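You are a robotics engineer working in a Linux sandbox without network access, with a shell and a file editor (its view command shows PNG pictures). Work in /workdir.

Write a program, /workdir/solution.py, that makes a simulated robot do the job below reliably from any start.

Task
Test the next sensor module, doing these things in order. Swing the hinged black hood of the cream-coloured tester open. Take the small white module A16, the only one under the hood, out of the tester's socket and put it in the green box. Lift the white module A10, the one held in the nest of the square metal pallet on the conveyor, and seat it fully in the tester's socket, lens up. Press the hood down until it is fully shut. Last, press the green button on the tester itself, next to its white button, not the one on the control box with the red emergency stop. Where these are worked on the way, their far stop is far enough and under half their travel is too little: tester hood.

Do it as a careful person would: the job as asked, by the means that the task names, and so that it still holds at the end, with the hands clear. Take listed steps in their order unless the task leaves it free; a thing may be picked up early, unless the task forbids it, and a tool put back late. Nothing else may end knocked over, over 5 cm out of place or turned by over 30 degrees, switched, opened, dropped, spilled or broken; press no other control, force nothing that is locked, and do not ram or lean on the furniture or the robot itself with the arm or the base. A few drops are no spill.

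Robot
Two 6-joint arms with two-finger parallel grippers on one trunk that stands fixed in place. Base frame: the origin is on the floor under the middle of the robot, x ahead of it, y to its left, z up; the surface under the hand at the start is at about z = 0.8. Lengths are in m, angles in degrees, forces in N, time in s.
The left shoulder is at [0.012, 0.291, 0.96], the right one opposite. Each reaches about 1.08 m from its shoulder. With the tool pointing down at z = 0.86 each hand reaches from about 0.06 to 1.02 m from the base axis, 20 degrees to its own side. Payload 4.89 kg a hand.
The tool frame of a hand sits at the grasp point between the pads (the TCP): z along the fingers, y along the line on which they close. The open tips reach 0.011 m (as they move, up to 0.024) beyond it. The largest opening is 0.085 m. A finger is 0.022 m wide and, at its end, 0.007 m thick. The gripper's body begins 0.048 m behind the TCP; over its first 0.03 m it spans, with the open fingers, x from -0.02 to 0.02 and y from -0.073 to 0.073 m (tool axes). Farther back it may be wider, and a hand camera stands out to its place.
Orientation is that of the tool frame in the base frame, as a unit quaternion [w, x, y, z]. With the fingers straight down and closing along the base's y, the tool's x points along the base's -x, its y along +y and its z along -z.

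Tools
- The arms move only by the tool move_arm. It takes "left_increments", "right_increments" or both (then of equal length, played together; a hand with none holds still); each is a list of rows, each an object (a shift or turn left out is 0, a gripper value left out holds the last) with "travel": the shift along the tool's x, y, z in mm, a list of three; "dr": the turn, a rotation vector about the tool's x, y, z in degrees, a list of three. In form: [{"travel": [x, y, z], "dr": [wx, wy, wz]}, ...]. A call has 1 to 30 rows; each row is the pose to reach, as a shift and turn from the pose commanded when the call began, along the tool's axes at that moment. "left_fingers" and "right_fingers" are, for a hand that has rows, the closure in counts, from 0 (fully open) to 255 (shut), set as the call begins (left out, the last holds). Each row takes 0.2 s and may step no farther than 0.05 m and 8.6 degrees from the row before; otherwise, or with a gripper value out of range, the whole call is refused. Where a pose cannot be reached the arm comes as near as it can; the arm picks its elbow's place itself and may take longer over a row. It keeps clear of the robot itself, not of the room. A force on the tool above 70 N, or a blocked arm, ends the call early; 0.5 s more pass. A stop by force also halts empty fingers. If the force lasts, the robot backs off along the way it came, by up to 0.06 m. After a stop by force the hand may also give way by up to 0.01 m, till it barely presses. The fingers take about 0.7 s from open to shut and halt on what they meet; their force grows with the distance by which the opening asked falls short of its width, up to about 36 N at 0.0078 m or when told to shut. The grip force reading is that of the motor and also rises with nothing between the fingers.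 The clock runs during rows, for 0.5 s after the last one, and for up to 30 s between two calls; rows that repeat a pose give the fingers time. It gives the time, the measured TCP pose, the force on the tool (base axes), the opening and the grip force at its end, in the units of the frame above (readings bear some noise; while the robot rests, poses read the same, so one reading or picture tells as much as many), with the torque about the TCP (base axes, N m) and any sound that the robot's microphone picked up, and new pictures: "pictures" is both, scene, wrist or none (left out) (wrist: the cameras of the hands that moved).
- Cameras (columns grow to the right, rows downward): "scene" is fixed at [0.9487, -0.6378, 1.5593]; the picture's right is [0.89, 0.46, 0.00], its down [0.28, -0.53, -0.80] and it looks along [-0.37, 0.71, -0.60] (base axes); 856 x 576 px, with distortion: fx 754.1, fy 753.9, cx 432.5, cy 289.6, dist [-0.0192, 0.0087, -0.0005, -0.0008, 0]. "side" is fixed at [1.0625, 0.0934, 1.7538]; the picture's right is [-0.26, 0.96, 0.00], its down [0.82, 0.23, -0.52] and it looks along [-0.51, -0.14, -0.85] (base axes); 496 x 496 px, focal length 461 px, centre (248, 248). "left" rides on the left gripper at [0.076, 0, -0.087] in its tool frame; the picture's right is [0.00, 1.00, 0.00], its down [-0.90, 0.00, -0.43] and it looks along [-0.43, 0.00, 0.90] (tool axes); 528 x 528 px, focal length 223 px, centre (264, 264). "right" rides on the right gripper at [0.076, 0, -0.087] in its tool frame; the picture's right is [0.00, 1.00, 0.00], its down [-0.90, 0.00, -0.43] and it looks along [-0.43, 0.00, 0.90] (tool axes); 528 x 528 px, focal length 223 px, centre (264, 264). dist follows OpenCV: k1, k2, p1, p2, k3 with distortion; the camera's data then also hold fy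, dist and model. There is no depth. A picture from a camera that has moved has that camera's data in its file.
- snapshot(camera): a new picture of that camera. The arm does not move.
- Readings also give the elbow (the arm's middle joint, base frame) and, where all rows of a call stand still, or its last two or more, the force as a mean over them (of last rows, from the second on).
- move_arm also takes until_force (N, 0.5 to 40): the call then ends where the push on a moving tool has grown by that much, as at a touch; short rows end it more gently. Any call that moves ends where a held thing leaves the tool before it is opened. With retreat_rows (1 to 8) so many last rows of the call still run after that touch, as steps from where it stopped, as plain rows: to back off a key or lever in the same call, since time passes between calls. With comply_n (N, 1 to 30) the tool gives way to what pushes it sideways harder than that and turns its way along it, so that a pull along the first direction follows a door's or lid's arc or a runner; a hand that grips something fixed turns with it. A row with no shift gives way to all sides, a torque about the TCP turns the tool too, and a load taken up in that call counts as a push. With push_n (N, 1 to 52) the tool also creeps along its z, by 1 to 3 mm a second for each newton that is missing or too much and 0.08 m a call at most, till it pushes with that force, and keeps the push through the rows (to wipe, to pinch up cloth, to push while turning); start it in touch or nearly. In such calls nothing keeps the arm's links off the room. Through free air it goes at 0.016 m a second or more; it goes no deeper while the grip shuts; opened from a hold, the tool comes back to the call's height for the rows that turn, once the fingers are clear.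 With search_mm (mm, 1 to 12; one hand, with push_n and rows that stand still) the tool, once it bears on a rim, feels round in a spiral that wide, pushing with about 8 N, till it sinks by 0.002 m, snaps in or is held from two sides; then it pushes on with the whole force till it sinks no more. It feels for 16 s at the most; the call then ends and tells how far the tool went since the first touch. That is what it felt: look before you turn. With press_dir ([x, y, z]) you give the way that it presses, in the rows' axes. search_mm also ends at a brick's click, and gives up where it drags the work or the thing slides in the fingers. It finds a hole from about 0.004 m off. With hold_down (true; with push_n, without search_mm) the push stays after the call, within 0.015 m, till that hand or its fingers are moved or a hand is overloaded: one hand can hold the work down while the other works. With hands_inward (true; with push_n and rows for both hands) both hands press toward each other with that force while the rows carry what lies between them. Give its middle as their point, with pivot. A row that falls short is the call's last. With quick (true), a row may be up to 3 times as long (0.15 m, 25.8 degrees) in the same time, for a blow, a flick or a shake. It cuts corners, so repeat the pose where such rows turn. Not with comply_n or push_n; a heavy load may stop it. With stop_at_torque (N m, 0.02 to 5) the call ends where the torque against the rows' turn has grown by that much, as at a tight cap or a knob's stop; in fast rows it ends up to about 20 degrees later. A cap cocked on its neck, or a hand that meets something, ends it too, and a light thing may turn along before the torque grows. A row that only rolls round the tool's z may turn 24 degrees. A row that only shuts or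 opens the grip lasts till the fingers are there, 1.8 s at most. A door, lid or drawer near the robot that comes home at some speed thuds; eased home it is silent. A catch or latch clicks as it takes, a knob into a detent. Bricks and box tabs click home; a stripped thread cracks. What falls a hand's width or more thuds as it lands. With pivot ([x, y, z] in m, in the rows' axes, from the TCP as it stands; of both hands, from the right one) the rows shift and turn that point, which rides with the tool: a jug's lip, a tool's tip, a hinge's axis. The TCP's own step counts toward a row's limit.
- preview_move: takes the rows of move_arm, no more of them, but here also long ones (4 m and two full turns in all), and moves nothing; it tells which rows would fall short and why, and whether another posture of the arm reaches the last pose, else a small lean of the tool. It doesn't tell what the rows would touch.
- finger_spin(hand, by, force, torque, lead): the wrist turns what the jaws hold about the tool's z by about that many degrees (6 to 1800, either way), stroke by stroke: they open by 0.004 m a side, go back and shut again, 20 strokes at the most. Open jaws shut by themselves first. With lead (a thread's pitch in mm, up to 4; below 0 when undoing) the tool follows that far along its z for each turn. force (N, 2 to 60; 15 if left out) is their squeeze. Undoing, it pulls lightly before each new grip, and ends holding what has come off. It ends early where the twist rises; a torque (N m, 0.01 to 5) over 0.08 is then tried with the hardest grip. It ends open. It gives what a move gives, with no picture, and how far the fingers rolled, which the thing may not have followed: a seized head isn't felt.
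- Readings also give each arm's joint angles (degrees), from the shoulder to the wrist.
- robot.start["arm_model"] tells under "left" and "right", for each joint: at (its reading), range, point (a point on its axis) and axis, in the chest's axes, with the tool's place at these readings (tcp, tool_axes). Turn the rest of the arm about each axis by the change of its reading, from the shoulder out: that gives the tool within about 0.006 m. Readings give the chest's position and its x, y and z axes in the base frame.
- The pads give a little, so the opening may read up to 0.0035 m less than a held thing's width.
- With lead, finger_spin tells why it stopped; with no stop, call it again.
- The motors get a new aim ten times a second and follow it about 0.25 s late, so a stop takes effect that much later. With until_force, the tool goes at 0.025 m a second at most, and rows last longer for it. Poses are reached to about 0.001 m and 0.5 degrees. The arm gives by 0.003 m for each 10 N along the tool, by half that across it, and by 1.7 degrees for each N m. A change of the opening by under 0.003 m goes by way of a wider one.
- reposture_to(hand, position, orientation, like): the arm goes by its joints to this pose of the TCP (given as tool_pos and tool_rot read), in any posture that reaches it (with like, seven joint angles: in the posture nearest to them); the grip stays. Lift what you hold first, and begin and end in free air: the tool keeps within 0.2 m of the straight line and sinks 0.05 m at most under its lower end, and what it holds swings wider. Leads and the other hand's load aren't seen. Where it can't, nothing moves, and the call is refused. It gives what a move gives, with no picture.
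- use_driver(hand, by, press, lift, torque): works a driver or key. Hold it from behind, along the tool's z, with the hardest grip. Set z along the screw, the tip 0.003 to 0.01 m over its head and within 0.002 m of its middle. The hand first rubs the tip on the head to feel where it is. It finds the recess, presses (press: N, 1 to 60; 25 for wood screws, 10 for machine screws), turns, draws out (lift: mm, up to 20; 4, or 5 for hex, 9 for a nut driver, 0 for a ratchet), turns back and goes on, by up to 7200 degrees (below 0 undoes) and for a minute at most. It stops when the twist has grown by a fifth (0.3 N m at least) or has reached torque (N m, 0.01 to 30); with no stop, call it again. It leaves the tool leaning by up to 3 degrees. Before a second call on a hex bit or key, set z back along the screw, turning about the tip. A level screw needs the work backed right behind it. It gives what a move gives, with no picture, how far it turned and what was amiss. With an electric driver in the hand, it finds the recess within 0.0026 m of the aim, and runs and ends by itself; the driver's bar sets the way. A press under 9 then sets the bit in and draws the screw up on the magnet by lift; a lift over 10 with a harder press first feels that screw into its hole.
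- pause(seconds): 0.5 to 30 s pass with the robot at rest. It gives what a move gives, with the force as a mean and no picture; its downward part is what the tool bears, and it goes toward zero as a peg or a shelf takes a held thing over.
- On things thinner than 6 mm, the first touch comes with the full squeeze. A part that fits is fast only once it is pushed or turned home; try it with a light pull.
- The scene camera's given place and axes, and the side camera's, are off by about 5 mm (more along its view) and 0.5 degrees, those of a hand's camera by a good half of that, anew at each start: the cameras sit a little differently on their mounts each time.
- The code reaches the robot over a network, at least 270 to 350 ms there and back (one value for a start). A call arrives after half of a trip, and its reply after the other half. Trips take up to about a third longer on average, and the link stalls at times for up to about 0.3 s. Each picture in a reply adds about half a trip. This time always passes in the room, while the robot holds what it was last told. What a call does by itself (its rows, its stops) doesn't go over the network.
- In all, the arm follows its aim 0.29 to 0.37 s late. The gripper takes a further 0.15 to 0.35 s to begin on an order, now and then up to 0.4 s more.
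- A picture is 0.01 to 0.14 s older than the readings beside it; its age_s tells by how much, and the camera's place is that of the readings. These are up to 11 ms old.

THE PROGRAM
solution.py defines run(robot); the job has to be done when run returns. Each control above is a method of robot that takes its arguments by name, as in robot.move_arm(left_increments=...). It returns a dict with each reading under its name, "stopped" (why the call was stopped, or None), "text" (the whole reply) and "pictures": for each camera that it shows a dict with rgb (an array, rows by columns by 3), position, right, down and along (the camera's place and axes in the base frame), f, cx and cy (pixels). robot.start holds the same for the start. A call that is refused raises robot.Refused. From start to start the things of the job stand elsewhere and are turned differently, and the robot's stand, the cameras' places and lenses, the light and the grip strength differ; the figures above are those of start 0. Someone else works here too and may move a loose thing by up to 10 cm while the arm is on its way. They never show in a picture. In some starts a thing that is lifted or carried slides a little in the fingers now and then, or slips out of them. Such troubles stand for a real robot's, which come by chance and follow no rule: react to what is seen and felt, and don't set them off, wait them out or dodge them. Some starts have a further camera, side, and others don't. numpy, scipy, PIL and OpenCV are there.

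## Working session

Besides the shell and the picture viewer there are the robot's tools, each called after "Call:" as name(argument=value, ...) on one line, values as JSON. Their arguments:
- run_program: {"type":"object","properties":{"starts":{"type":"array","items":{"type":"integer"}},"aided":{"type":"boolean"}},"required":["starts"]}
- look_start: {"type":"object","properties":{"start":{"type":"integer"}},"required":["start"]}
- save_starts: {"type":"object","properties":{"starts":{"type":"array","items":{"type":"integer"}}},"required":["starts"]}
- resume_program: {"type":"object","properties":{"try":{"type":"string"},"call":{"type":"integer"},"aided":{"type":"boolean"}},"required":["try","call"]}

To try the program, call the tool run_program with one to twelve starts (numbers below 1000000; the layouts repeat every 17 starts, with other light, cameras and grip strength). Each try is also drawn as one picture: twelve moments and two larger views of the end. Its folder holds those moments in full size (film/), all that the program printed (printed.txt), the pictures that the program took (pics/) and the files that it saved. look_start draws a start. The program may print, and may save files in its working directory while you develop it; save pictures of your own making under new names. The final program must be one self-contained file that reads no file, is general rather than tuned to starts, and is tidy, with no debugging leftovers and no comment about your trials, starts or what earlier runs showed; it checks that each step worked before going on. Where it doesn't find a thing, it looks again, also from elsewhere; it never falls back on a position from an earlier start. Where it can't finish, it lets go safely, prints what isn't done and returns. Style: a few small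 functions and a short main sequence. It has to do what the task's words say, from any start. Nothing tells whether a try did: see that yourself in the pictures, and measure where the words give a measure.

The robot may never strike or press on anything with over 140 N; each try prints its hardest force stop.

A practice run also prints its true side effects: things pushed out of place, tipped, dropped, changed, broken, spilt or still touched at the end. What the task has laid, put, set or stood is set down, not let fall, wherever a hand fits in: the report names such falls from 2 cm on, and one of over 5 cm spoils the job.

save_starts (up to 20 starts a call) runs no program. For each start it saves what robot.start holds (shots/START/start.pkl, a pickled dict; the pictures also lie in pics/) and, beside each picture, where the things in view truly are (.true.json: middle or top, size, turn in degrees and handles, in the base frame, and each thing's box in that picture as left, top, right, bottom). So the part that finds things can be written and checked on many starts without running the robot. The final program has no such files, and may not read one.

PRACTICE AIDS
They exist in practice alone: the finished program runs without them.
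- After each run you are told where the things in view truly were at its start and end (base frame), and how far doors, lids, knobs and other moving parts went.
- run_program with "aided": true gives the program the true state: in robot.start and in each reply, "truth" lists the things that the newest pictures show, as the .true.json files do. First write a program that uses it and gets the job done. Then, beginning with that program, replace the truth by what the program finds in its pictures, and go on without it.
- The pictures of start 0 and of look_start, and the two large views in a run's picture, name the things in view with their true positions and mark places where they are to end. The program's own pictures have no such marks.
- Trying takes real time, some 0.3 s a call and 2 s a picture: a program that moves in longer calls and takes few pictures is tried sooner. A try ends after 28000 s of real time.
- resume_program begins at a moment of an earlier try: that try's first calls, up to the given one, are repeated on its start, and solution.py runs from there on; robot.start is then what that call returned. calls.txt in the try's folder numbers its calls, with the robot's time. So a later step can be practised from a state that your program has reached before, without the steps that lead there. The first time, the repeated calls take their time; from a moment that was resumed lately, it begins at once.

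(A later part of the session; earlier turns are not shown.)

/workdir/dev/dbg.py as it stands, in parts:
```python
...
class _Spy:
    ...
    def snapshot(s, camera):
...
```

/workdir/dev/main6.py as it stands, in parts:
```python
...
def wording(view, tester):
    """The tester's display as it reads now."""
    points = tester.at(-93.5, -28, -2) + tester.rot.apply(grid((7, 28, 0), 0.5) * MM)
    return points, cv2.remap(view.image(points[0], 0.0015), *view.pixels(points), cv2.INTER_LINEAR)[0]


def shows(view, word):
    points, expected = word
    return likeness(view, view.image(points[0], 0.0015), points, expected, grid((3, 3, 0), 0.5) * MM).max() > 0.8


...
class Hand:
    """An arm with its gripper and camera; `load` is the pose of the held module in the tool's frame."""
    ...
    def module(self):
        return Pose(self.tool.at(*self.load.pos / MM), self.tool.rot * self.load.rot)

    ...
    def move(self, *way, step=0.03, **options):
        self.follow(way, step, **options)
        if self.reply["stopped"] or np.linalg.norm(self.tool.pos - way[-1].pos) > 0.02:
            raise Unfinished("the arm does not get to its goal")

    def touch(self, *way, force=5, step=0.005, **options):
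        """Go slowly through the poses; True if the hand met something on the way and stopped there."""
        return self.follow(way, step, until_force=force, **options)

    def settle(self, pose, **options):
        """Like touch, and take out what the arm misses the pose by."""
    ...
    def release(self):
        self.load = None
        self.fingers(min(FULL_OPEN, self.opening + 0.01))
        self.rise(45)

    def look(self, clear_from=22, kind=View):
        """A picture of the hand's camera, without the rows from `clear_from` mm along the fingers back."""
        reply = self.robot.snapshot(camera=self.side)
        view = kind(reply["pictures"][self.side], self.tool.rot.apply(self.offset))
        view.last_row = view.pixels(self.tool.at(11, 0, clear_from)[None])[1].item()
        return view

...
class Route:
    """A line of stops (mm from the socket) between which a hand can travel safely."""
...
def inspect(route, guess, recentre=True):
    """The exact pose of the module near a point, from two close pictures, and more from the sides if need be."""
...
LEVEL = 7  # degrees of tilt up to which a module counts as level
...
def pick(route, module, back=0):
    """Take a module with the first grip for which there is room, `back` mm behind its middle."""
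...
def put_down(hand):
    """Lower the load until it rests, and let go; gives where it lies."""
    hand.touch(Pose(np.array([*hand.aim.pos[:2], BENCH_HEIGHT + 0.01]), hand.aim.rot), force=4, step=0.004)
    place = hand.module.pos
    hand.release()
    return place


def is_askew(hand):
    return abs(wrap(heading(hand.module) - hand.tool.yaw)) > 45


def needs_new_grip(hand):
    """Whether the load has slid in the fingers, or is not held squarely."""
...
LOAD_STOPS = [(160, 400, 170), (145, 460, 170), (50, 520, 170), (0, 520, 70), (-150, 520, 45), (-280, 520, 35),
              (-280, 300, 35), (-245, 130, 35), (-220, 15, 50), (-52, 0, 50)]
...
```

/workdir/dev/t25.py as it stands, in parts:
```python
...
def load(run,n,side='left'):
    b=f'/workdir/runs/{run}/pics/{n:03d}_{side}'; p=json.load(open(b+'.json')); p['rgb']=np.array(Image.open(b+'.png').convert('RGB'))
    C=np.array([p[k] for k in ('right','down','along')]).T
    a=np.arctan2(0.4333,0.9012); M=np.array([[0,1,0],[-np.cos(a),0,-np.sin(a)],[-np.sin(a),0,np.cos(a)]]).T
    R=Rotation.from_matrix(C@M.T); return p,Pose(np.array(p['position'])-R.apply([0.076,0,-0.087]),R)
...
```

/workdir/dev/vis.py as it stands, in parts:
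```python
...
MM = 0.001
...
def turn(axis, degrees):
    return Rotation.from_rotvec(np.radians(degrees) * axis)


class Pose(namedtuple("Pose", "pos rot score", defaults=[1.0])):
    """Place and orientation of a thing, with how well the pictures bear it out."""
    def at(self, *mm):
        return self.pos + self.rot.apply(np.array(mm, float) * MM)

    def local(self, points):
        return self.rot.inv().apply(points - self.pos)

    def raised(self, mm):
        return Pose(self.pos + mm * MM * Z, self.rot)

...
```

View /tmp/a.png

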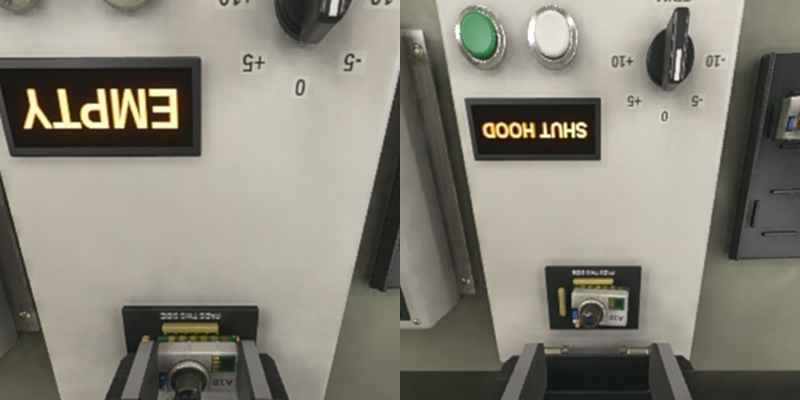

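```bash
cd /workdir/dev; cp main6.py main7.py; python - <<'E'
s=open('main7.py').read()
old='''    hand.release()
    return went_in


def is_seated(module, socket):
    return np.all(np.abs(socket.local(module.pos)) < (0.0025, 0.0025, 0.003)) and module.tilt < LEVEL
'''
new='''    hand.release()
    return went_in and shows(hand.look(), loaded)


def is_seated(module, socket):
    """Whether a module lies in the socket with neither end on a guide, which the tester's display does not tell."""
    slope = np.degrees(np.arcsin(module.rot.apply(Y)[2]))
    return np.all(np.abs(socket.local(module.pos)) < (0.005, 0.0025, 0.005)) and abs(slope) < 5
'''
assert old in s
open('main7.py','w').write(s.replace(old,new))
E
python - <<'E'
import sys; sys.path.insert(0,'/workdir/dev')
from t25 import *
p,tool=load('024_start113',0); print(camera_offset(p,tool,0.0852))
E
cat > guide_test2.py <<'E'


def run(robot):
    global camera_offset
    camera_offset = lambda *a: np.array(CAMOFF)
    hand = Hand(robot, "left")
    tester = Pose(np.array([0.622, -0.055, 0.844]), turn(Z, 0)); socket = tester.raised(13)
    route = Route(hand, tester, LOAD_STOPS)
    loaded = wording(hand.look(), tester)
    home = hand.aim
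    for dx, dy in ((0, 0), (0, -3.5), (0, 3.5), (-3.5, 0), (3.5, 0)):
        hand.load = None
        hand.move(hand.aim.raised(10), step=0.005)
        goal = Pose(home.pos + (dx * MM, dy * MM, 0), home.rot)
        if hand.load is None and (dx, dy) != (0, 0):
            hand.load = load0
            goal = Pose(socket.at(dx, dy, 0) - home.rot.apply(load0.pos), home.rot)
        hand.move(goal.raised(12)); hand.settle(goal.raised(10)); hand.touch(goal.raised(-6), force=6, step=0.002)
        hand.release()
        display = shows(hand.look(), loaded)
        m = inspect(route, socket.pos)
        truth = [(t['centre'], t.get('tilt')) for t in robot.snapshot(camera='left').get('truth', []) if t['name']=='sensor module' and t['centre'][2]>0.84]
        print((dx, dy), 'display', display, 'seated', is_seated(m, socket), (socket.local(m.pos)/MM).round(1), np.degrees(m.rot.apply(Z)[:2]).round(1), truth)
        pick(route, Pose(m.pos, turn(Z, 0))); load0 = hand.load
E
```

```text
[-0.0023  0.001   0.003 ]
```

```bash
cd /workdir/dev; cat vis.py main7.py > ../solution.py; sed 's/CAMOFF/(-0.0023,0.001,0.003)/' guide_test2.py >> ../solution.py
```

```text
(no output)
```

Call:
resume_program(try="024_start113", call=83, aided=true)

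```text
start 113: the program ran to its end; ended at 398 s after 107 calls; force stops 0; side effects: module is still touched; picture: runs/027_start113/film.png
truly, at the start (base frame, m): tester hood middle [0.618, -0.055, 0.868], turned to -0.0 degrees (shut 0.0, open 105.0); green pass box middle [0.26, -0.022, 0.817], turned -171.0 degrees; sensor module middle [0.839, 0.318, 0.963], turned -90.0 degrees; tester socket top [0.622, -0.055, 0.844], turned -90.0 degrees; test button middle [0.492, -0.105, 0.843], slid to -0.0 (shut 0.0, open 0.003); nest switch middle [0.545, -0.2, 0.861], turned to 0.0 degrees (shut 0.0, open 90.0); emergency stop button middle [0.51, -0.322, 0.881], slid to 0.0 (shut 0.0, open 0.007); return button middle [0.494, -0.202, 0.855], slid to -0.0 (shut 0.0, open 0.003); feed button middle [0.494, -0.255, 0.855], slid to -0.0 (shut 0.0, open 0.003); main switch middle [0.6, -0.322, 0.862], turned to 90.0 degrees (shut 0.0, open 90.0); store button middle [0.492, -0.072, 0.843], slid to -0.0 (shut 0.0, open 0.003); trim dial middle [0.5, -0.018, 0.849], turned to 0.0 degrees (shut -90.0, open 90.0); sensor module middle [0.517, 0.181, 0.819], turned -89.0 degrees; sensor module middle [0.518, 0.127, 0.819], turned -89.0 degrees; sensor module middle [0.519, 0.073, 0.819], turned -89.0 degrees; sensor module middle [0.571, 0.183, 0.819], turned -89.0 degrees
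truly, at the end (base frame, m): tester hood middle [0.696, -0.055, 0.879], turned to 105.0 degrees (shut 0.0, open 105.0); green pass box middle [0.26, -0.022, 0.817], turned -171.0 degrees; sensor module middle [0.621, -0.056, 0.871], turned -91.0 degrees; tester socket top [0.622, -0.055, 0.844], turned -90.0 degrees; test button middle [0.492, -0.105, 0.843], slid to -0.0 (shut 0.0, open 0.003); trim dial middle [0.5, -0.018, 0.849], turned to 0.0 degrees (shut -90.0, open 90.0); store button middle [0.492, -0.072, 0.843], slid to -0.0 (shut 0.0, open 0.003); nest switch middle [0.545, -0.2, 0.861], turned to 0.0 degrees (shut 0.0, open 90.0); emergency stop button middle [0.51, -0.322, 0.881], slid to 0.0 (shut 0.0, open 0.007); sensor module middle [0.519, 0.073, 0.819], turned -89.0 degrees; return button middle [0.494, -0.202, 0.855], slid to -0.0 (shut 0.0, open 0.003); feed button middle [0.494, -0.255, 0.855], slid to -0.0 (shut 0.0, open 0.003); main switch middle [0.6, -0.322, 0.862], turned to 90.0 degrees (shut 0.0, open 90.0); black module tray middle [0.545, 0.128, 0.807], turned -89.0 degrees; sensor module middle [0.518, 0.127, 0.819], turned -89.0 degrees; sensor module middle [0.571, 0.183, 0.819], turned -89.0 degrees
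truly, parts that move: tester hood turns from 0 (shut) to 105 (open) degrees: -0 at the start, -0 to 105 on the way, 105 at the end; test button slides from 0 (shut) to 3 (open) mm: -0 at the start, -0 to -0 on the way, -0 at the end; nest switch turns from 0 (shut) to 90 (open) degrees: 0 at the start, 0 to 0 on the way, 0 at the end; emergency stop button slides from 0 (shut) to 7 (open) mm: 0 at the start, 0 to 0 on the way, 0 at the end; return button slides from 0 (shut) to 3 (open) mm: -0 at the start, -0 to -0 on the way, -0 at the end; feed button slides from 0 (shut) to 3 (open) mm: -0 at the start, -0 to -0 on the way, -0 at the end; main switch turns from 0 (shut) to 90 (open) degrees: 90 at the start, 90 to 90 on the way, 90 at the end; store button slides from 0 (shut) to 3 (open) mm: -0 at the start, -0 to -0 on the way, -0 at the end
(0, 0) display True seated True [ 0.9  0.3 -1.7] [4.9 0.1] [([0.622, -0.055, 0.858], 0)]
(0, -3.5) display True seated False [-1.6 -2.5  3.4] [3.  8.6] [([0.621, -0.058, 0.86], 7)]
(0, 3.5) display True seated False [-0.   7.3  3.3] [  5.7 -10.6] [([0.623, -0.048, 0.86], 9)]
(-3.5, 0) display False seated True [-0.6 -0.2  1.6] [14.8  0.4] [([0.622, -0.056, 0.86], 12)]
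(3.5, 0) display False seated True [-0.8 -0.6  1.5] [-8.1 -0.5] [([0.622, -0.056, 0.859], 11)]
```

```bash
cd /workdir/dev; cat vis.py main7.py > ../solution.py; cp ../solution.py final_v3.py; awk 'length>120' ../solution.py | wc -l
```

```text
0
```

Call:
run_program(starts=[122,123,124,125,126,127,128,129,130,131,132,133])

```text
start 122: the program ran to its end; ended at 335 s after 148 calls; force stops 0; side effects: none; picture: runs/028_start122/film.png
truly, at the start (base frame, m): tester hood middle [0.618, -0.005, 0.868], turned to -0.0 degrees (shut 0.0, open 105.0); green pass box middle [0.28, 0.079, 0.817], turned -143.0 degrees; sensor module middle [0.839, 0.368, 0.963], turned -90.0 degrees; tester socket top [0.622, -0.005, 0.844], turned -90.0 degrees; test button middle [0.492, -0.055, 0.843], slid to -0.0 (shut 0.0, open 0.003); emergency stop button middle [0.51, -0.272, 0.881], slid to 0.0 (shut 0.0, open 0.007); nest switch middle [0.545, -0.15, 0.861], turned to 0.0 degrees (shut 0.0, open 90.0); return button middle [0.494, -0.152, 0.855], slid to -0.0 (shut 0.0, open 0.003); feed button middle [0.494, -0.205, 0.855], slid to -0.0 (shut 0.0, open 0.003); main switch middle [0.6, -0.272, 0.862], turned to 90.0 degrees (shut 0.0, open 90.0); store button middle [0.492, -0.022, 0.843], slid to -0.0 (shut 0.0, open 0.003); sensor module middle [0.517, 0.231, 0.819], turned -88.0 degrees; sensor module middle [0.518, 0.177, 0.819], turned -88.0 degrees; sensor module middle [0.519, 0.123, 0.819], turned -88.0 degrees; trim dial middle [0.5, 0.032, 0.849], turned to 0.0 degrees (shut -90.0, open 90.0); sensor module middle [0.571, 0.233, 0.819], turned -88.0 degrees
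truly, at the end (base frame, m): tester hood middle [0.618, -0.005, 0.868], turned to -0.0 degrees (shut 0.0, open 105.0); sensor module middle [0.281, 0.08, 0.818], turned -90.0 degrees; green pass box middle [0.28, 0.079, 0.817], turned -143.0 degrees; sensor module middle [0.622, -0.004, 0.858], turned -90.0 degrees; tester socket top [0.622, -0.005, 0.844], turned -90.0 degrees; test button middle [0.492, -0.055, 0.843], slid to -0.0 (shut 0.0, open 0.003); emergency stop button middle [0.51, -0.272, 0.881], slid to 0.0 (shut 0.0, open 0.007); feed button middle [0.494, -0.205, 0.855], slid to -0.0 (shut 0.0, open 0.003); main switch middle [0.6, -0.272, 0.862], turned to 90.0 degrees (shut 0.0, open 90.0); return button middle [0.494, -0.152, 0.855], slid to -0.0 (shut 0.0, open 0.003); nest switch middle [0.545, -0.15, 0.861], turned to 0.0 degrees (shut 0.0, open 90.0); sensor module middle [0.517, 0.231, 0.819], turned -88.0 degrees; sensor module middle [0.518, 0.177, 0.819], turned -88.0 degrees; red reject box middle [0.534, -0.475, 0.817], turned -93.0 degrees; sensor module middle [0.571, 0.233, 0.819], turned -88.0 degrees; black module tray middle [0.545, 0.178, 0.807], turned -88.0 degrees
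truly, parts that move: tester hood turns from 0 (shut) to 105 (open) degrees: -0 at the start, -0 to 105 on the way, -0 at the end; test button slides from 0 (shut) to 3 (open) mm: -0 at the start, -0 to 2.8 on the way, -0 at the end; emergency stop button slides from 0 (shut) to 7 (open) mm: 0 at the start, 0 to 0 on the way, 0 at the end; nest switch turns from 0 (shut) to 90 (open) degrees: 0 at the start, 0 to 0 on the way, 0 at the end; return button slides from 0 (shut) to 3 (open) mm: -0 at the start, -0 to -0 on the way, -0 at the end; feed button slides from 0 (shut) to 3 (open) mm: -0 at the start, -0 to -0 on the way, -0 at the end; main switch turns from 0 (shut) to 90 (open) degrees: 90 at the start, 90 to 90 on the way, 90 at the end; store button slides from 0 (shut) to 3 (open) mm: -0 at the start, -0 to -0 on the way, -0 at the end
The module has shifted in the fingers and is gripped anew.
The job is done.

start 123: the program ran to its end; ended at 260 s after 105 calls; force stops 0; side effects: none; picture: runs/028_start123/film.png
truly, at the start (base frame, m): tester hood middle [0.668, -0.105, 0.868], turned to -0.0 degrees (shut 0.0, open 105.0); green pass box middle [0.294, -0.023, 0.817], turned -51.0 degrees; sensor module middle [0.889, 0.268, 0.963], turned -90.0 degrees; tester socket top [0.672, -0.105, 0.844], turned -90.0 degrees; test button middle [0.542, -0.155, 0.843], slid to -0.0 (shut 0.0, open 0.003); return button middle [0.544, -0.252, 0.855], slid to -0.0 (shut 0.0, open 0.003); nest switch middle [0.595, -0.25, 0.861], turned to 0.0 degrees (shut 0.0, open 90.0); feed button middle [0.544, -0.305, 0.855], slid to -0.0 (shut 0.0, open 0.003); emergency stop button middle [0.56, -0.372, 0.881], slid to 0.0 (shut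 0.0, open 0.007); store button middle [0.542, -0.122, 0.843], slid to -0.0 (shut 0.0, open 0.003); trim dial middle [0.55, -0.068, 0.849], turned to 0.0 degrees (shut -90.0, open 90.0); main switch middle [0.65, -0.372, 0.862], turned to 90.0 degrees (shut 0.0, open 90.0); sensor module middle [0.568, 0.077, 0.819], turned -89.0 degrees; sensor module middle [0.567, 0.131, 0.819], turned -89.0 degrees; sensor module middle [0.569, 0.023, 0.819], turned -89.0 degrees; black module tray middle [0.595, 0.078, 0.807], turned -89.0 degrees
truly, at the end (base frame, m): tester hood middle [0.668, -0.105, 0.868], turned to -0.0 degrees (shut 0.0, open 105.0); sensor module middle [0.294, -0.024, 0.818], turned -90.0 degrees; green pass box middle [0.294, -0.023, 0.817], turned -51.0 degrees; sensor module middle [0.672, -0.106, 0.858], turned -90.0 degrees; tester socket top [0.672, -0.105, 0.844], turned -90.0 degrees; test button middle [0.542, -0.155, 0.843], slid to -0.0 (shut 0.0, open 0.003); emergency stop button middle [0.56, -0.372, 0.881], slid to 0.0 (shut 0.0, open 0.007); feed button middle [0.544, -0.305, 0.855], slid to -0.0 (shut 0.0, open 0.003); main switch middle [0.65, -0.372, 0.862], turned to 90.0 degrees (shut 0.0, open 90.0); return button middle [0.544, -0.252, 0.855], slid to -0.0 (shut 0.0, open 0.003); nest switch middle [0.595, -0.25, 0.861], turned to 0.0 degrees (shut 0.0, open 90.0); sensor module middle [0.567, 0.131, 0.819], turned -89.0 degrees; sensor module middle [0.568, 0.077, 0.819], turned -89.0 degrees; sensor module middle [0.621, 0.133, 0.819], turned -89.0 degrees; red reject box middle [0.584, -0.575, 0.817], turned -93.0 degrees; black module tray middle [0.595, 0.078, 0.807], turned -89.0 degrees
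truly, parts that move: tester hood turns from 0 (shut) to 105 (open) degrees: -0 at the start, -0 to 105 on the way, -0 at the end; test button slides from 0 (shut) to 3 (open) mm: -0 at the start, -0 to 2.7 on the way, -0 at the end; return button slides from 0 (shut) to 3 (open) mm: -0 at the start, -0 to -0 on the way, -0 at the end; nest switch turns from 0 (shut) to 90 (open) degrees: 0 at the start, 0 to 0 on the way, 0 at the end; feed button slides from 0 (shut) to 3 (open) mm: -0 at the start, -0 to -0 on the way, -0 at the end; emergency stop button slides from 0 (shut) to 7 (open) mm: 0 at the start, 0 to 0 on the way, 0 at the end; store button slides from 0 (shut) to 3 (open) mm: -0 at the start, -0 to -0 on the way, -0 at the end; trim dial turns from -90 (shut) to 90 (open) degrees: 0 at the start, 0 to 0 on the way, 0 at the end
The job is done.

start 124: the program ran to its end; ended at 264 s after 109 calls; force stops 0; side effects: none; picture: runs/028_start124/film.png
truly, at the start (base frame, m): tester hood middle [0.668, -0.005, 0.868], turned to -0.0 degrees (shut 0.0, open 105.0); green pass box middle [0.326, -0.032, 0.817], turned 139.0 degrees; sensor module middle [0.889, 0.368, 0.963], turned -90.0 degrees; tester socket top [0.672, -0.005, 0.844], turned -90.0 degrees; test button middle [0.542, -0.055, 0.843], slid to -0.0 (shut 0.0, open 0.003); emergency stop button middle [0.56, -0.272, 0.881], slid to 0.0 (shut 0.0, open 0.007); feed button middle [0.544, -0.205, 0.855], slid to -0.0 (shut 0.0, open 0.003); return button middle [0.544, -0.152, 0.855], slid to -0.0 (shut 0.0, open 0.003); nest switch middle [0.595, -0.15, 0.861], turned to 0.0 degrees (shut 0.0, open 90.0); main switch middle [0.65, -0.272, 0.862],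 turned to 90.0 degrees (shut 0.0, open 90.0); sensor module middle [0.567, 0.231, 0.819], turned -89.0 degrees; store button middle [0.542, -0.022, 0.843], slid to -0.0 (shut 0.0, open 0.003); sensor module middle [0.568, 0.177, 0.819], turned -89.0 degrees; sensor module middle [0.621, 0.233, 0.819], turned -89.0 degrees; black module tray middle [0.595, 0.178, 0.807], turned -89.0 degrees; sensor module middle [0.569, 0.123, 0.819], turned -89.0 degrees
truly, at the end (base frame, m): tester hood middle [0.668, -0.005, 0.868], turned to -0.0 degrees (shut 0.0, open 105.0); sensor module middle [0.328, -0.032, 0.818], turned -91.0 degrees; green pass box middle [0.326, -0.032, 0.817], turned 139.0 degrees; sensor module middle [0.672, -0.005, 0.858], turned -90.0 degrees; tester socket top [0.672, -0.005, 0.844], turned -90.0 degrees; test button middle [0.542, -0.055, 0.843], slid to -0.0 (shut 0.0, open 0.003); emergency stop button middle [0.56, -0.272, 0.881], slid to 0.0 (shut 0.0, open 0.007); feed button middle [0.544, -0.205, 0.855], slid to -0.0 (shut 0.0, open 0.003); main switch middle [0.65, -0.272, 0.862], turned to 90.0 degrees (shut 0.0, open 90.0); return button middle [0.544, -0.152, 0.855], slid to -0.0 (shut 0.0, open 0.003); nest switch middle [0.595, -0.15, 0.861], turned to 0.0 degrees (shut 0.0, open 90.0); sensor module middle [0.567, 0.231, 0.819], turned -89.0 degrees; sensor module middle [0.568, 0.177, 0.819], turned -89.0 degrees; sensor module middle [0.621, 0.233, 0.819], turned -89.0 degrees; red reject box middle [0.584, -0.475, 0.817], turned -93.0 degrees; black module tray middle [0.595, 0.178, 0.807], turned -89.0 degrees
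truly, parts that move: tester hood turns from 0 (shut) to 105 (open) degrees: -0 at the start, -0 to 105 on the way, -0 at the end; test button slides from 0 (shut) to 3 (open) mm: -0 at the start, -0 to 2.6 on the way, -0 at the end; emergency stop button slides from 0 (shut) to 7 (open) mm: 0 at the start, 0 to 0 on the way, 0 at the end; feed button slides from 0 (shut) to 3 (open) mm: -0 at the start, -0 to -0 on the way, -0 at the end; return button slides from 0 (shut) to 3 (open) mm: -0 at the start, -0 to -0 on the way, -0 at the end; nest switch turns from 0 (shut) to 90 (open) degrees: 0 at the start, 0 to 0 on the way, 0 at the end; main switch turns from 0 (shut) to 90 (open) degrees: 90 at the start, 90 to 90 on the way, 90 at the end; store button slides from 0 (shut) to 3 (open) mm: -0 at the start, -0 to -0 on the way, -0 at the end
The job is done.

start 125: the program ran to its end; ended at 262 s after 107 calls; force stops 0; side effects: none; picture: runs/028_start125/film.png
truly, at the start (base frame, m): tester hood middle [0.668, -0.105, 0.868], turned to -0.0 degrees (shut 0.0, open 105.0); green pass box middle [0.349, -0.093, 0.817], turned 64.0 degrees; sensor module middle [0.889, 0.268, 0.963], turned -90.0 degrees; tester socket top [0.672, -0.105, 0.844], turned -90.0 degrees; test button middle [0.542, -0.155, 0.843], slid to -0.0 (shut 0.0, open 0.003); emergency stop button middle [0.56, -0.372, 0.881], slid to 0.0 (shut 0.0, open 0.007); main switch middle [0.65, -0.372, 0.862], turned to 90.0 degrees (shut 0.0, open 90.0); feed button middle [0.544, -0.305, 0.855], slid to -0.0 (shut 0.0, open 0.003); nest switch middle [0.595, -0.25, 0.861], turned to 0.0 degrees (shut 0.0, open 90.0); return button middle [0.544, -0.252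, 0.855], slid to -0.0 (shut 0.0, open 0.003); trim dial middle [0.55, -0.068, 0.849], turned to 0.0 degrees (shut -90.0, open 90.0); sensor module middle [0.568, 0.077, 0.819], turned -88.0 degrees; sensor module middle [0.567, 0.131, 0.819], turned -88.0 degrees; red reject box middle [0.584, -0.575, 0.817], turned -93.0 degrees; sensor module middle [0.569, 0.023, 0.819], turned -88.0 degrees; black module tray middle [0.595, 0.078, 0.807], turned -88.0 degrees
truly, at the end (base frame, m): tester hood middle [0.668, -0.105, 0.868], turned to -0.0 degrees (shut 0.0, open 105.0); sensor module middle [0.349, -0.094, 0.818], turned -90.0 degrees; green pass box middle [0.349, -0.093, 0.817], turned 64.0 degrees; sensor module middle [0.672, -0.105, 0.858], turned -90.0 degrees; tester socket top [0.672, -0.105, 0.844], turned -90.0 degrees; test button middle [0.542, -0.155, 0.843], slid to -0.0 (shut 0.0, open 0.003); emergency stop button middle [0.56, -0.372, 0.881], slid to 0.0 (shut 0.0, open 0.007); feed button middle [0.544, -0.305, 0.855], slid to -0.0 (shut 0.0, open 0.003); main switch middle [0.65, -0.372, 0.862], turned to 90.0 degrees (shut 0.0, open 90.0); return button middle [0.544, -0.252, 0.855], slid to -0.0 (shut 0.0, open 0.003); nest switch middle [0.595, -0.25, 0.861], turned to 0.0 degrees (shut 0.0, open 90.0); sensor module middle [0.567, 0.131, 0.819], turned -88.0 degrees; sensor module middle [0.568, 0.077, 0.819], turned -88.0 degrees; sensor module middle [0.621, 0.133, 0.819], turned -88.0 degrees; red reject box middle [0.584, -0.575, 0.817], turned -93.0 degrees; black module tray middle [0.595, 0.078, 0.807], turned -88.0 degrees
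truly, parts that move: tester hood turns from 0 (shut) to 105 (open) degrees: -0 at the start, -0 to 105 on the way, -0 at the end; test button slides from 0 (shut) to 3 (open) mm: -0 at the start, -0 to 2.7 on the way, -0 at the end; emergency stop button slides from 0 (shut) to 7 (open) mm: 0 at the start, 0 to 0 on the way, 0 at the end; main switch turns from 0 (shut) to 90 (open) degrees: 90 at the start, 90 to 90 on the way, 90 at the end; feed button slides from 0 (shut) to 3 (open) mm: -0 at the start, -0 to -0 on the way, -0 at the end; nest switch turns from 0 (shut) to 90 (open) degrees: 0 at the start, 0 to 0 on the way, 0 at the end; return button slides from 0 (shut) to 3 (open) mm: -0 at the start, -0 to -0 on the way, -0 at the end; trim dial turns from -90 (shut) to 90 (open) degrees: 0 at the start, 0 to 0 on the way, 0 at the end
The job is done.

start 126: the program ran to its end; ended at 298 s after 126 calls; force stops 0; side effects: none; picture: runs/028_start126/film.png
truly, at the start (base frame, m): tester hood middle [0.618, -0.005, 0.868], turned to -0.0 degrees (shut 0.0, open 105.0); green pass box middle [0.273, 0.058, 0.817], turned -109.0 degrees; sensor module middle [0.839, 0.368, 0.963], turned -90.0 degrees; tester socket top [0.622, -0.005, 0.844], turned -90.0 degrees; test button middle [0.492, -0.055, 0.843], slid to -0.0 (shut 0.0, open 0.003); emergency stop button middle [0.51, -0.272, 0.881], slid to 0.0 (shut 0.0, open 0.007); nest switch middle [0.545, -0.15, 0.861], turned to 0.0 degrees (shut 0.0, open 90.0); feed button middle [0.494, -0.205, 0.855], slid to -0.0 (shut 0.0, open 0.003); return button middle [0.494, -0.152, 0.855], slid to -0.0 (shut 0.0, open 0.003); main switch middle [0.6, -0.272, 0.862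], turned to 90.0 degrees (shut 0.0, open 90.0); store button middle [0.492, -0.022, 0.843], slid to -0.0 (shut 0.0, open 0.003); sensor module middle [0.517, 0.231, 0.819], turned -88.0 degrees; sensor module middle [0.518, 0.177, 0.819], turned -88.0 degrees; trim dial middle [0.5, 0.032, 0.849], turned to 0.0 degrees (shut -90.0, open 90.0); sensor module middle [0.519, 0.123, 0.819], turned -88.0 degrees; black module tray middle [0.545, 0.178, 0.807], turned -88.0 degrees
truly, at the end (base frame, m): tester hood middle [0.618, -0.005, 0.868], turned to -0.0 degrees (shut 0.0, open 105.0); sensor module middle [0.276, 0.057, 0.818], turned -90.0 degrees; green pass box middle [0.273, 0.058, 0.817], turned -109.0 degrees; sensor module middle [0.621, -0.005, 0.858], turned -90.0 degrees; tester socket top [0.622, -0.005, 0.844], turned -90.0 degrees; test button middle [0.492, -0.055, 0.843], slid to -0.0 (shut 0.0, open 0.003); emergency stop button middle [0.51, -0.272, 0.881], slid to 0.0 (shut 0.0, open 0.007); feed button middle [0.494, -0.205, 0.855], slid to -0.0 (shut 0.0, open 0.003); main switch middle [0.6, -0.272, 0.862], turned to 90.0 degrees (shut 0.0, open 90.0); return button middle [0.494, -0.152, 0.855], slid to -0.0 (shut 0.0, open 0.003); nest switch middle [0.545, -0.15, 0.861], turned to 0.0 degrees (shut 0.0, open 90.0); sensor module middle [0.517, 0.231, 0.819], turned -88.0 degrees; sensor module middle [0.518, 0.177, 0.819], turned -88.0 degrees; sensor module middle [0.571, 0.233, 0.819], turned -88.0 degrees; red reject box middle [0.534, -0.475, 0.817], turned -93.0 degrees; black module tray middle [0.545, 0.178, 0.807], turned -88.0 degrees
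truly, parts that move: tester hood turns from 0 (shut) to 105 (open) degrees: -0 at the start, -0 to 105 on the way, -0 at the end; test button slides from 0 (shut) to 3 (open) mm: -0 at the start, -0 to 2.7 on the way, -0 at the end; emergency stop button slides from 0 (shut) to 7 (open) mm: 0 at the start, 0 to 0 on the way, 0 at the end; nest switch turns from 0 (shut) to 90 (open) degrees: 0 at the start, 0 to 0 on the way, 0 at the end; feed button slides from 0 (shut) to 3 (open) mm: -0 at the start, -0 to -0 on the way, -0 at the end; return button slides from 0 (shut) to 3 (open) mm: -0 at the start, -0 to -0 on the way, -0 at the end; main switch turns from 0 (shut) to 90 (open) degrees: 90 at the start, 90 to 90 on the way, 90 at the end; store button slides from 0 (shut) to 3 (open) mm: -0 at the start, -0 to -0 on the way, -0 at the end
The module has shifted in the fingers and is gripped anew.
The job is done.

start 127: the program ran to its end; ended at 458 s after 171 calls; force stops 0; side effects: none; picture: runs/028_start127/film.png
truly, at the start (base frame, m): tester hood middle [0.618, -0.005, 0.868], turned to -0.0 degrees (shut 0.0, open 105.0); green pass box middle [0.242, 0.018, 0.817], turned -86.0 degrees; sensor module middle [0.839, 0.368, 0.963], turned -90.0 degrees; tester socket top [0.622, -0.005, 0.844], turned -90.0 degrees; test button middle [0.492, -0.055, 0.843], slid to -0.0 (shut 0.0, open 0.003); emergency stop button middle [0.51, -0.272, 0.881], slid to 0.0 (shut 0.0, open 0.007); nest switch middle [0.545, -0.15, 0.861], turned to 0.0 degrees (shut 0.0, open 90.0); sensor module middle [0.518, 0.177, 0.819], turned -88.0 degrees; feed button middle [0.494, -0.205, 0.855], slid to -0.0 (shut 0.0, open 0.003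); sensor module middle [0.517, 0.231, 0.819], turned -88.0 degrees; return button middle [0.494, -0.152, 0.855], slid to -0.0 (shut 0.0, open 0.003); trim dial middle [0.5, 0.032, 0.849], turned to 0.0 degrees (shut -90.0, open 90.0); sensor module middle [0.519, 0.123, 0.819], turned -88.0 degrees; main switch middle [0.6, -0.272, 0.862], turned to 90.0 degrees (shut 0.0, open 90.0); black module tray middle [0.545, 0.178, 0.807], turned -88.0 degrees; sensor module middle [0.571, 0.233, 0.819], turned -88.0 degrees
truly, at the end (base frame, m): tester hood middle [0.618, -0.005, 0.868], turned to -0.0 degrees (shut 0.0, open 105.0); sensor module middle [0.246, 0.019, 0.818], turned -89.0 degrees; green pass box middle [0.242, 0.018, 0.817], turned -86.0 degrees; sensor module middle [0.622, -0.004, 0.858], turned -90.0 degrees; tester socket top [0.622, -0.005, 0.844], turned -90.0 degrees; test button middle [0.492, -0.055, 0.843], slid to -0.0 (shut 0.0, open 0.003); emergency stop button middle [0.51, -0.272, 0.881], slid to 0.0 (shut 0.0, open 0.007); feed button middle [0.494, -0.205, 0.855], slid to -0.0 (shut 0.0, open 0.003); main switch middle [0.6, -0.272, 0.862], turned to 90.0 degrees (shut 0.0, open 90.0); return button middle [0.494, -0.152, 0.855], slid to -0.0 (shut 0.0, open 0.003); nest switch middle [0.545, -0.15, 0.861], turned to 0.0 degrees (shut 0.0, open 90.0); sensor module middle [0.517, 0.231, 0.819], turned -88.0 degrees; sensor module middle [0.518, 0.177, 0.819], turned -88.0 degrees; sensor module middle [0.571, 0.233, 0.819], turned -88.0 degrees; red reject box middle [0.534, -0.475, 0.817], turned -93.0 degrees; black module tray middle [0.545, 0.178, 0.807], turned -88.0 degrees
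truly, parts that move: tester hood turns from 0 (shut) to 105 (open) degrees: -0 at the start, -0 to 105 on the way, -0 at the end; test button slides from 0 (shut) to 3 (open) mm: -0 at the start, -0 to 2.8 on the way, -0 at the end; emergency stop button slides from 0 (shut) to 7 (open) mm: 0 at the start, 0 to 0 on the way, 0 at the end; nest switch turns from 0 (shut) to 90 (open) degrees: 0 at the start, 0 to 0 on the way, 0 at the end; feed button slides from 0 (shut) to 3 (open) mm: -0 at the start, -0 to -0 on the way, -0 at the end; return button slides from 0 (shut) to 3 (open) mm: -0 at the start, -0 to -0 on the way, -0 at the end; trim dial turns from -90 (shut) to 90 (open) degrees: 0 at the start, 0 to 0 on the way, 0 at the end; main switch turns from 0 (shut) to 90 (open) degrees: 90 at the start, 90 to 90 on the way, 90 at the end
The left hand has lost its module and looks for it.
The job is done.

start 128: the program ran to its end; ended at 313 s after 121 calls; force stops 0; side effects: none; picture: runs/028_start128/film.png
truly, at the start (base frame, m): tester hood middle [0.618, -0.055, 0.868], turned to -0.0 degrees (shut 0.0, open 105.0); green pass box middle [0.345, 0.027, 0.817], turned -68.0 degrees; sensor module middle [0.839, 0.318, 0.963], turned -90.0 degrees; tester socket top [0.622, -0.055, 0.844], turned -90.0 degrees; test button middle [0.492, -0.105, 0.843], slid to -0.0 (shut 0.0, open 0.003); nest switch middle [0.545, -0.2, 0.861], turned to 0.0 degrees (shut 0.0, open 90.0); sensor module middle [0.517, 0.181, 0.819], turned -89.0 degrees; emergency stop button middle [0.51, -0.322, 0.881], slid to 0.0 (shut 0.0, open 0.007); return button middle [0.494, -0.202, 0.855], slid to -0.0 (shut 0.0, open 0.003); sensor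 module middle [0.518, 0.127, 0.819], turned -89.0 degrees; feed button middle [0.494, -0.255, 0.855], slid to -0.0 (shut 0.0, open 0.003); sensor module middle [0.571, 0.183, 0.819], turned -89.0 degrees; sensor module middle [0.519, 0.073, 0.819], turned -89.0 degrees; black module tray middle [0.545, 0.128, 0.807], turned -89.0 degrees; trim dial middle [0.5, -0.018, 0.849], turned to 0.0 degrees (shut -90.0, open 90.0); main switch middle [0.6, -0.322, 0.862], turned to 90.0 degrees (shut 0.0, open 90.0)
truly, at the end (base frame, m): tester hood middle [0.618, -0.055, 0.868], turned to -0.0 degrees (shut 0.0, open 105.0); sensor module middle [0.345, 0.029, 0.818], turned -90.0 degrees; green pass box middle [0.345, 0.027, 0.817], turned -68.0 degrees; sensor module middle [0.621, -0.055, 0.858], turned -90.0 degrees; tester socket top [0.622, -0.055, 0.844], turned -90.0 degrees; test button middle [0.492, -0.105, 0.843], slid to -0.0 (shut 0.0, open 0.003); emergency stop button middle [0.51, -0.322, 0.881], slid to 0.0 (shut 0.0, open 0.007); feed button middle [0.494, -0.255, 0.855], slid to -0.0 (shut 0.0, open 0.003); main switch middle [0.6, -0.322, 0.862], turned to 90.0 degrees (shut 0.0, open 90.0); return button middle [0.494, -0.202, 0.855], slid to -0.0 (shut 0.0, open 0.003); nest switch middle [0.545, -0.2, 0.861], turned to 0.0 degrees (shut 0.0, open 90.0); sensor module middle [0.517, 0.181, 0.819], turned -89.0 degrees; sensor module middle [0.518, 0.127, 0.819], turned -89.0 degrees; sensor module middle [0.571, 0.183, 0.819], turned -89.0 degrees; red reject box middle [0.534, -0.525, 0.817], turned -93.0 degrees; black module tray middle [0.545, 0.128, 0.807], turned -89.0 degrees
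truly, parts that move: tester hood turns from 0 (shut) to 105 (open) degrees: -0 at the start, -0 to 105 on the way, -0 at the end; test button slides from 0 (shut) to 3 (open) mm: -0 at the start, -0 to 2.8 on the way, -0 at the end; nest switch turns from 0 (shut) to 90 (open) degrees: 0 at the start, 0 to 0 on the way, 0 at the end; emergency stop button slides from 0 (shut) to 7 (open) mm: 0 at the start, 0 to 0 on the way, 0 at the end; return button slides from 0 (shut) to 3 (open) mm: -0 at the start, -0 to -0 on the way, -0 at the end; feed button slides from 0 (shut) to 3 (open) mm: -0 at the start, -0 to -0 on the way, -0 at the end; trim dial turns from -90 (shut) to 90 (open) degrees: 0 at the start, 0 to 0 on the way, 0 at the end; main switch turns from 0 (shut) to 90 (open) degrees: 90 at the start, 90 to 90 on the way, 90 at the end
The left hand has lost its module and looks for it.
The job is done.

start 129: the program ran to its end; ended at 276 s after 108 calls; force stops 0; side effects: none; picture: runs/028_start129/film.png
truly, at the start (base frame, m): tester hood middle [0.618, -0.055, 0.868], turned to -0.0 degrees (shut 0.0, open 105.0); green pass box middle [0.391, 0.062, 0.817], turned 150.0 degrees; sensor module middle [0.839, 0.318, 0.963], turned -90.0 degrees; tester socket top [0.622, -0.055, 0.844], turned -90.0 degrees; test button middle [0.492, -0.105, 0.843], slid to -0.0 (shut 0.0, open 0.003); nest switch middle [0.545, -0.2, 0.861], turned to 0.0 degrees (shut 0.0, open 90.0); return button middle [0.494, -0.202, 0.855], slid to -0.0 (shut 0.0, open 0.003); emergency stop button middle [0.51, -0.322, 0.881], slid to 0.0 (shut 0.0, open 0.007); feed button middle [0.494, -0.255, 0.855], slid to -0.0 (shut 0.0,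 open 0.003); main switch middle [0.6, -0.322, 0.862], turned to 90.0 degrees (shut 0.0, open 90.0); store button middle [0.492, -0.072, 0.843], slid to -0.0 (shut 0.0, open 0.003); sensor module middle [0.517, 0.181, 0.819], turned -89.0 degrees; sensor module middle [0.518, 0.127, 0.819], turned -89.0 degrees; trim dial middle [0.5, -0.018, 0.849], turned to 0.0 degrees (shut -90.0, open 90.0); sensor module middle [0.519, 0.073, 0.819], turned -89.0 degrees; sensor module middle [0.571, 0.183, 0.819], turned -89.0 degrees
truly, at the end (base frame, m): tester hood middle [0.618, -0.055, 0.868], turned to -0.0 degrees (shut 0.0, open 105.0); sensor module middle [0.394, 0.061, 0.818], turned -90.0 degrees; green pass box middle [0.391, 0.062, 0.817], turned 150.0 degrees; sensor module middle [0.623, -0.056, 0.858], turned -90.0 degrees; tester socket top [0.622, -0.055, 0.844], turned -90.0 degrees; test button middle [0.492, -0.105, 0.843], slid to -0.0 (shut 0.0, open 0.003); emergency stop button middle [0.51, -0.322, 0.881], slid to 0.0 (shut 0.0, open 0.007); feed button middle [0.494, -0.255, 0.855], slid to -0.0 (shut 0.0, open 0.003); main switch middle [0.6, -0.322, 0.862], turned to 90.0 degrees (shut 0.0, open 90.0); return button middle [0.494, -0.202, 0.855], slid to -0.0 (shut 0.0, open 0.003); nest switch middle [0.545, -0.2, 0.861], turned to 0.0 degrees (shut 0.0, open 90.0); sensor module middle [0.517, 0.181, 0.819], turned -89.0 degrees; sensor module middle [0.518, 0.127, 0.819], turned -89.0 degrees; sensor module middle [0.571, 0.183, 0.819], turned -89.0 degrees; red reject box middle [0.534, -0.525, 0.817], turned -93.0 degrees; black module tray middle [0.545, 0.128, 0.807], turned -89.0 degrees
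truly, parts that move: tester hood turns from 0 (shut) to 105 (open) degrees: -0 at the start, -0 to 105 on the way, -0 at the end; test button slides from 0 (shut) to 3 (open) mm: -0 at the start, -0 to 2.8 on the way, -0 at the end; nest switch turns from 0 (shut) to 90 (open) degrees: 0 at the start, 0 to 0 on the way, 0 at the end; return button slides from 0 (shut) to 3 (open) mm: -0 at the start, -0 to -0 on the way, -0 at the end; emergency stop button slides from 0 (shut) to 7 (open) mm: 0 at the start, 0 to 0 on the way, 0 at the end; feed button slides from 0 (shut) to 3 (open) mm: -0 at the start, -0 to -0 on the way, -0 at the end; main switch turns from 0 (shut) to 90 (open) degrees: 90 at the start, 90 to 90 on the way, 90 at the end; store button slides from 0 (shut) to 3 (open) mm: -0 at the start, -0 to -0 on the way, -0 at the end
The job is done.

start 130: the program ran to its end; ended at 267 s after 113 calls; force stops 0; side effects: none; picture: runs/028_start130/film.png
truly, at the start (base frame, m): tester hood middle [0.618, -0.055, 0.868], turned to -0.0 degrees (shut 0.0, open 105.0); green pass box middle [0.26, -0.022, 0.817], turned -171.0 degrees; sensor module middle [0.839, 0.318, 0.963], turned -90.0 degrees; tester socket top [0.622, -0.055, 0.844], turned -90.0 degrees; test button middle [0.492, -0.105, 0.843], slid to -0.0 (shut 0.0, open 0.003); emergency stop button middle [0.51, -0.322, 0.881], slid to 0.0 (shut 0.0, open 0.007); main switch middle [0.6, -0.322, 0.862], turned to 90.0 degrees (shut 0.0, open 90.0); feed button middle [0.494, -0.255, 0.855], slid to -0.0 (shut 0.0, open 0.003); nest switch middle [0.545, -0.2, 0.861], turned to 0.0 degrees (shut 0.0, open 90.0); return button middle [0.494, -0.202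, 0.855], slid to -0.0 (shut 0.0, open 0.003); sensor module middle [0.517, 0.181, 0.819], turned -89.0 degrees; sensor module middle [0.518, 0.127, 0.819], turned -89.0 degrees; sensor module middle [0.519, 0.073, 0.819], turned -89.0 degrees; trim dial middle [0.5, -0.018, 0.849], turned to 0.0 degrees (shut -90.0, open 90.0); sensor module middle [0.571, 0.183, 0.819], turned -89.0 degrees; black module tray middle [0.545, 0.128, 0.807], turned -89.0 degrees
truly, at the end (base frame, m): tester hood middle [0.618, -0.055, 0.868], turned to -0.0 degrees (shut 0.0, open 105.0); sensor module middle [0.262, -0.02, 0.818], turned -90.0 degrees; green pass box middle [0.26, -0.022, 0.817], turned -171.0 degrees; sensor module middle [0.621, -0.056, 0.858], turned -90.0 degrees; tester socket top [0.622, -0.055, 0.844], turned -90.0 degrees; test button middle [0.492, -0.105, 0.843], slid to -0.0 (shut 0.0, open 0.003); emergency stop button middle [0.51, -0.322, 0.881], slid to 0.0 (shut 0.0, open 0.007); feed button middle [0.494, -0.255, 0.855], slid to -0.0 (shut 0.0, open 0.003); main switch middle [0.6, -0.322, 0.862], turned to 90.0 degrees (shut 0.0, open 90.0); return button middle [0.494, -0.202, 0.855], slid to -0.0 (shut 0.0, open 0.003); nest switch middle [0.545, -0.2, 0.861], turned to 0.0 degrees (shut 0.0, open 90.0); sensor module middle [0.517, 0.181, 0.819], turned -89.0 degrees; sensor module middle [0.518, 0.127, 0.819], turned -89.0 degrees; sensor module middle [0.571, 0.183, 0.819], turned -89.0 degrees; black module tray middle [0.545, 0.128, 0.807], turned -89.0 degrees; red reject box middle [0.534, -0.525, 0.817], turned -93.0 degrees
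truly, parts that move: tester hood turns from 0 (shut) to 105 (open) degrees: -0 at the start, -0 to 105 on the way, -0 at the end; test button slides from 0 (shut) to 3 (open) mm: -0 at the start, -0 to 2.7 on the way, -0 at the end; emergency stop button slides from 0 (shut) to 7 (open) mm: 0 at the start, 0 to 0 on the way, 0 at the end; main switch turns from 0 (shut) to 90 (open) degrees: 90 at the start, 90 to 90 on the way, 90 at the end; feed button slides from 0 (shut) to 3 (open) mm: -0 at the start, -0 to -0 on the way, -0 at the end; nest switch turns from 0 (shut) to 90 (open) degrees: 0 at the start, 0 to 0 on the way, 0 at the end; return button slides from 0 (shut) to 3 (open) mm: -0 at the start, -0 to -0 on the way, -0 at the end; trim dial turns from -90 (shut) to 90 (open) degrees: 0 at the start, 0 to 0 on the way, 0 at the end
The job is done.

start 131: the program ran to its end; ended at 258 s after 109 calls; force stops 0; side effects: none; picture: runs/028_start131/film.png
truly, at the start (base frame, m): tester hood middle [0.618, -0.055, 0.868], turned to -0.0 degrees (shut 0.0, open 105.0); green pass box middle [0.312, -0.067, 0.817], turned 95.0 degrees; sensor module middle [0.839, 0.318, 0.963], turned -90.0 degrees; tester socket top [0.622, -0.055, 0.844], turned -90.0 degrees; test button middle [0.492, -0.105, 0.843], slid to -0.0 (shut 0.0, open 0.003); emergency stop button middle [0.51, -0.322, 0.881], slid to 0.0 (shut 0.0, open 0.007); feed button middle [0.494, -0.255, 0.855], slid to -0.0 (shut 0.0, open 0.003); return button middle [0.494, -0.202, 0.855], slid to -0.0 (shut 0.0, open 0.003); nest switch middle [0.545, -0.2, 0.861], turned to 0.0 degrees (shut 0.0, open 90.0); main switch middle [0.6, -0.322, 0.862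], turned to 90.0 degrees (shut 0.0, open 90.0); sensor module middle [0.517, 0.181, 0.819], turned -89.0 degrees; sensor module middle [0.518, 0.127, 0.819], turned -89.0 degrees; store button middle [0.492, -0.072, 0.843], slid to -0.0 (shut 0.0, open 0.003); sensor module middle [0.571, 0.183, 0.819], turned -89.0 degrees; sensor module middle [0.519, 0.073, 0.819], turned -89.0 degrees; black module tray middle [0.545, 0.128, 0.807], turned -89.0 degrees
truly, at the end (base frame, m): tester hood middle [0.618, -0.055, 0.868], turned to -0.0 degrees (shut 0.0, open 105.0); sensor module middle [0.312, -0.066, 0.818], turned -90.0 degrees; green pass box middle [0.312, -0.067, 0.817], turned 95.0 degrees; sensor module middle [0.622, -0.056, 0.858], turned -91.0 degrees; tester socket top [0.622, -0.055, 0.844], turned -90.0 degrees; test button middle [0.492, -0.105, 0.843], slid to -0.0 (shut 0.0, open 0.003); emergency stop button middle [0.51, -0.322, 0.881], slid to 0.0 (shut 0.0, open 0.007); feed button middle [0.494, -0.255, 0.855], slid to -0.0 (shut 0.0, open 0.003); main switch middle [0.6, -0.322, 0.862], turned to 90.0 degrees (shut 0.0, open 90.0); return button middle [0.494, -0.202, 0.855], slid to -0.0 (shut 0.0, open 0.003); nest switch middle [0.545, -0.2, 0.861], turned to 0.0 degrees (shut 0.0, open 90.0); sensor module middle [0.517, 0.181, 0.819], turned -89.0 degrees; sensor module middle [0.518, 0.127, 0.819], turned -89.0 degrees; sensor module middle [0.571, 0.183, 0.819], turned -89.0 degrees; red reject box middle [0.534, -0.525, 0.817], turned -93.0 degrees; black module tray middle [0.545, 0.128, 0.807], turned -89.0 degrees
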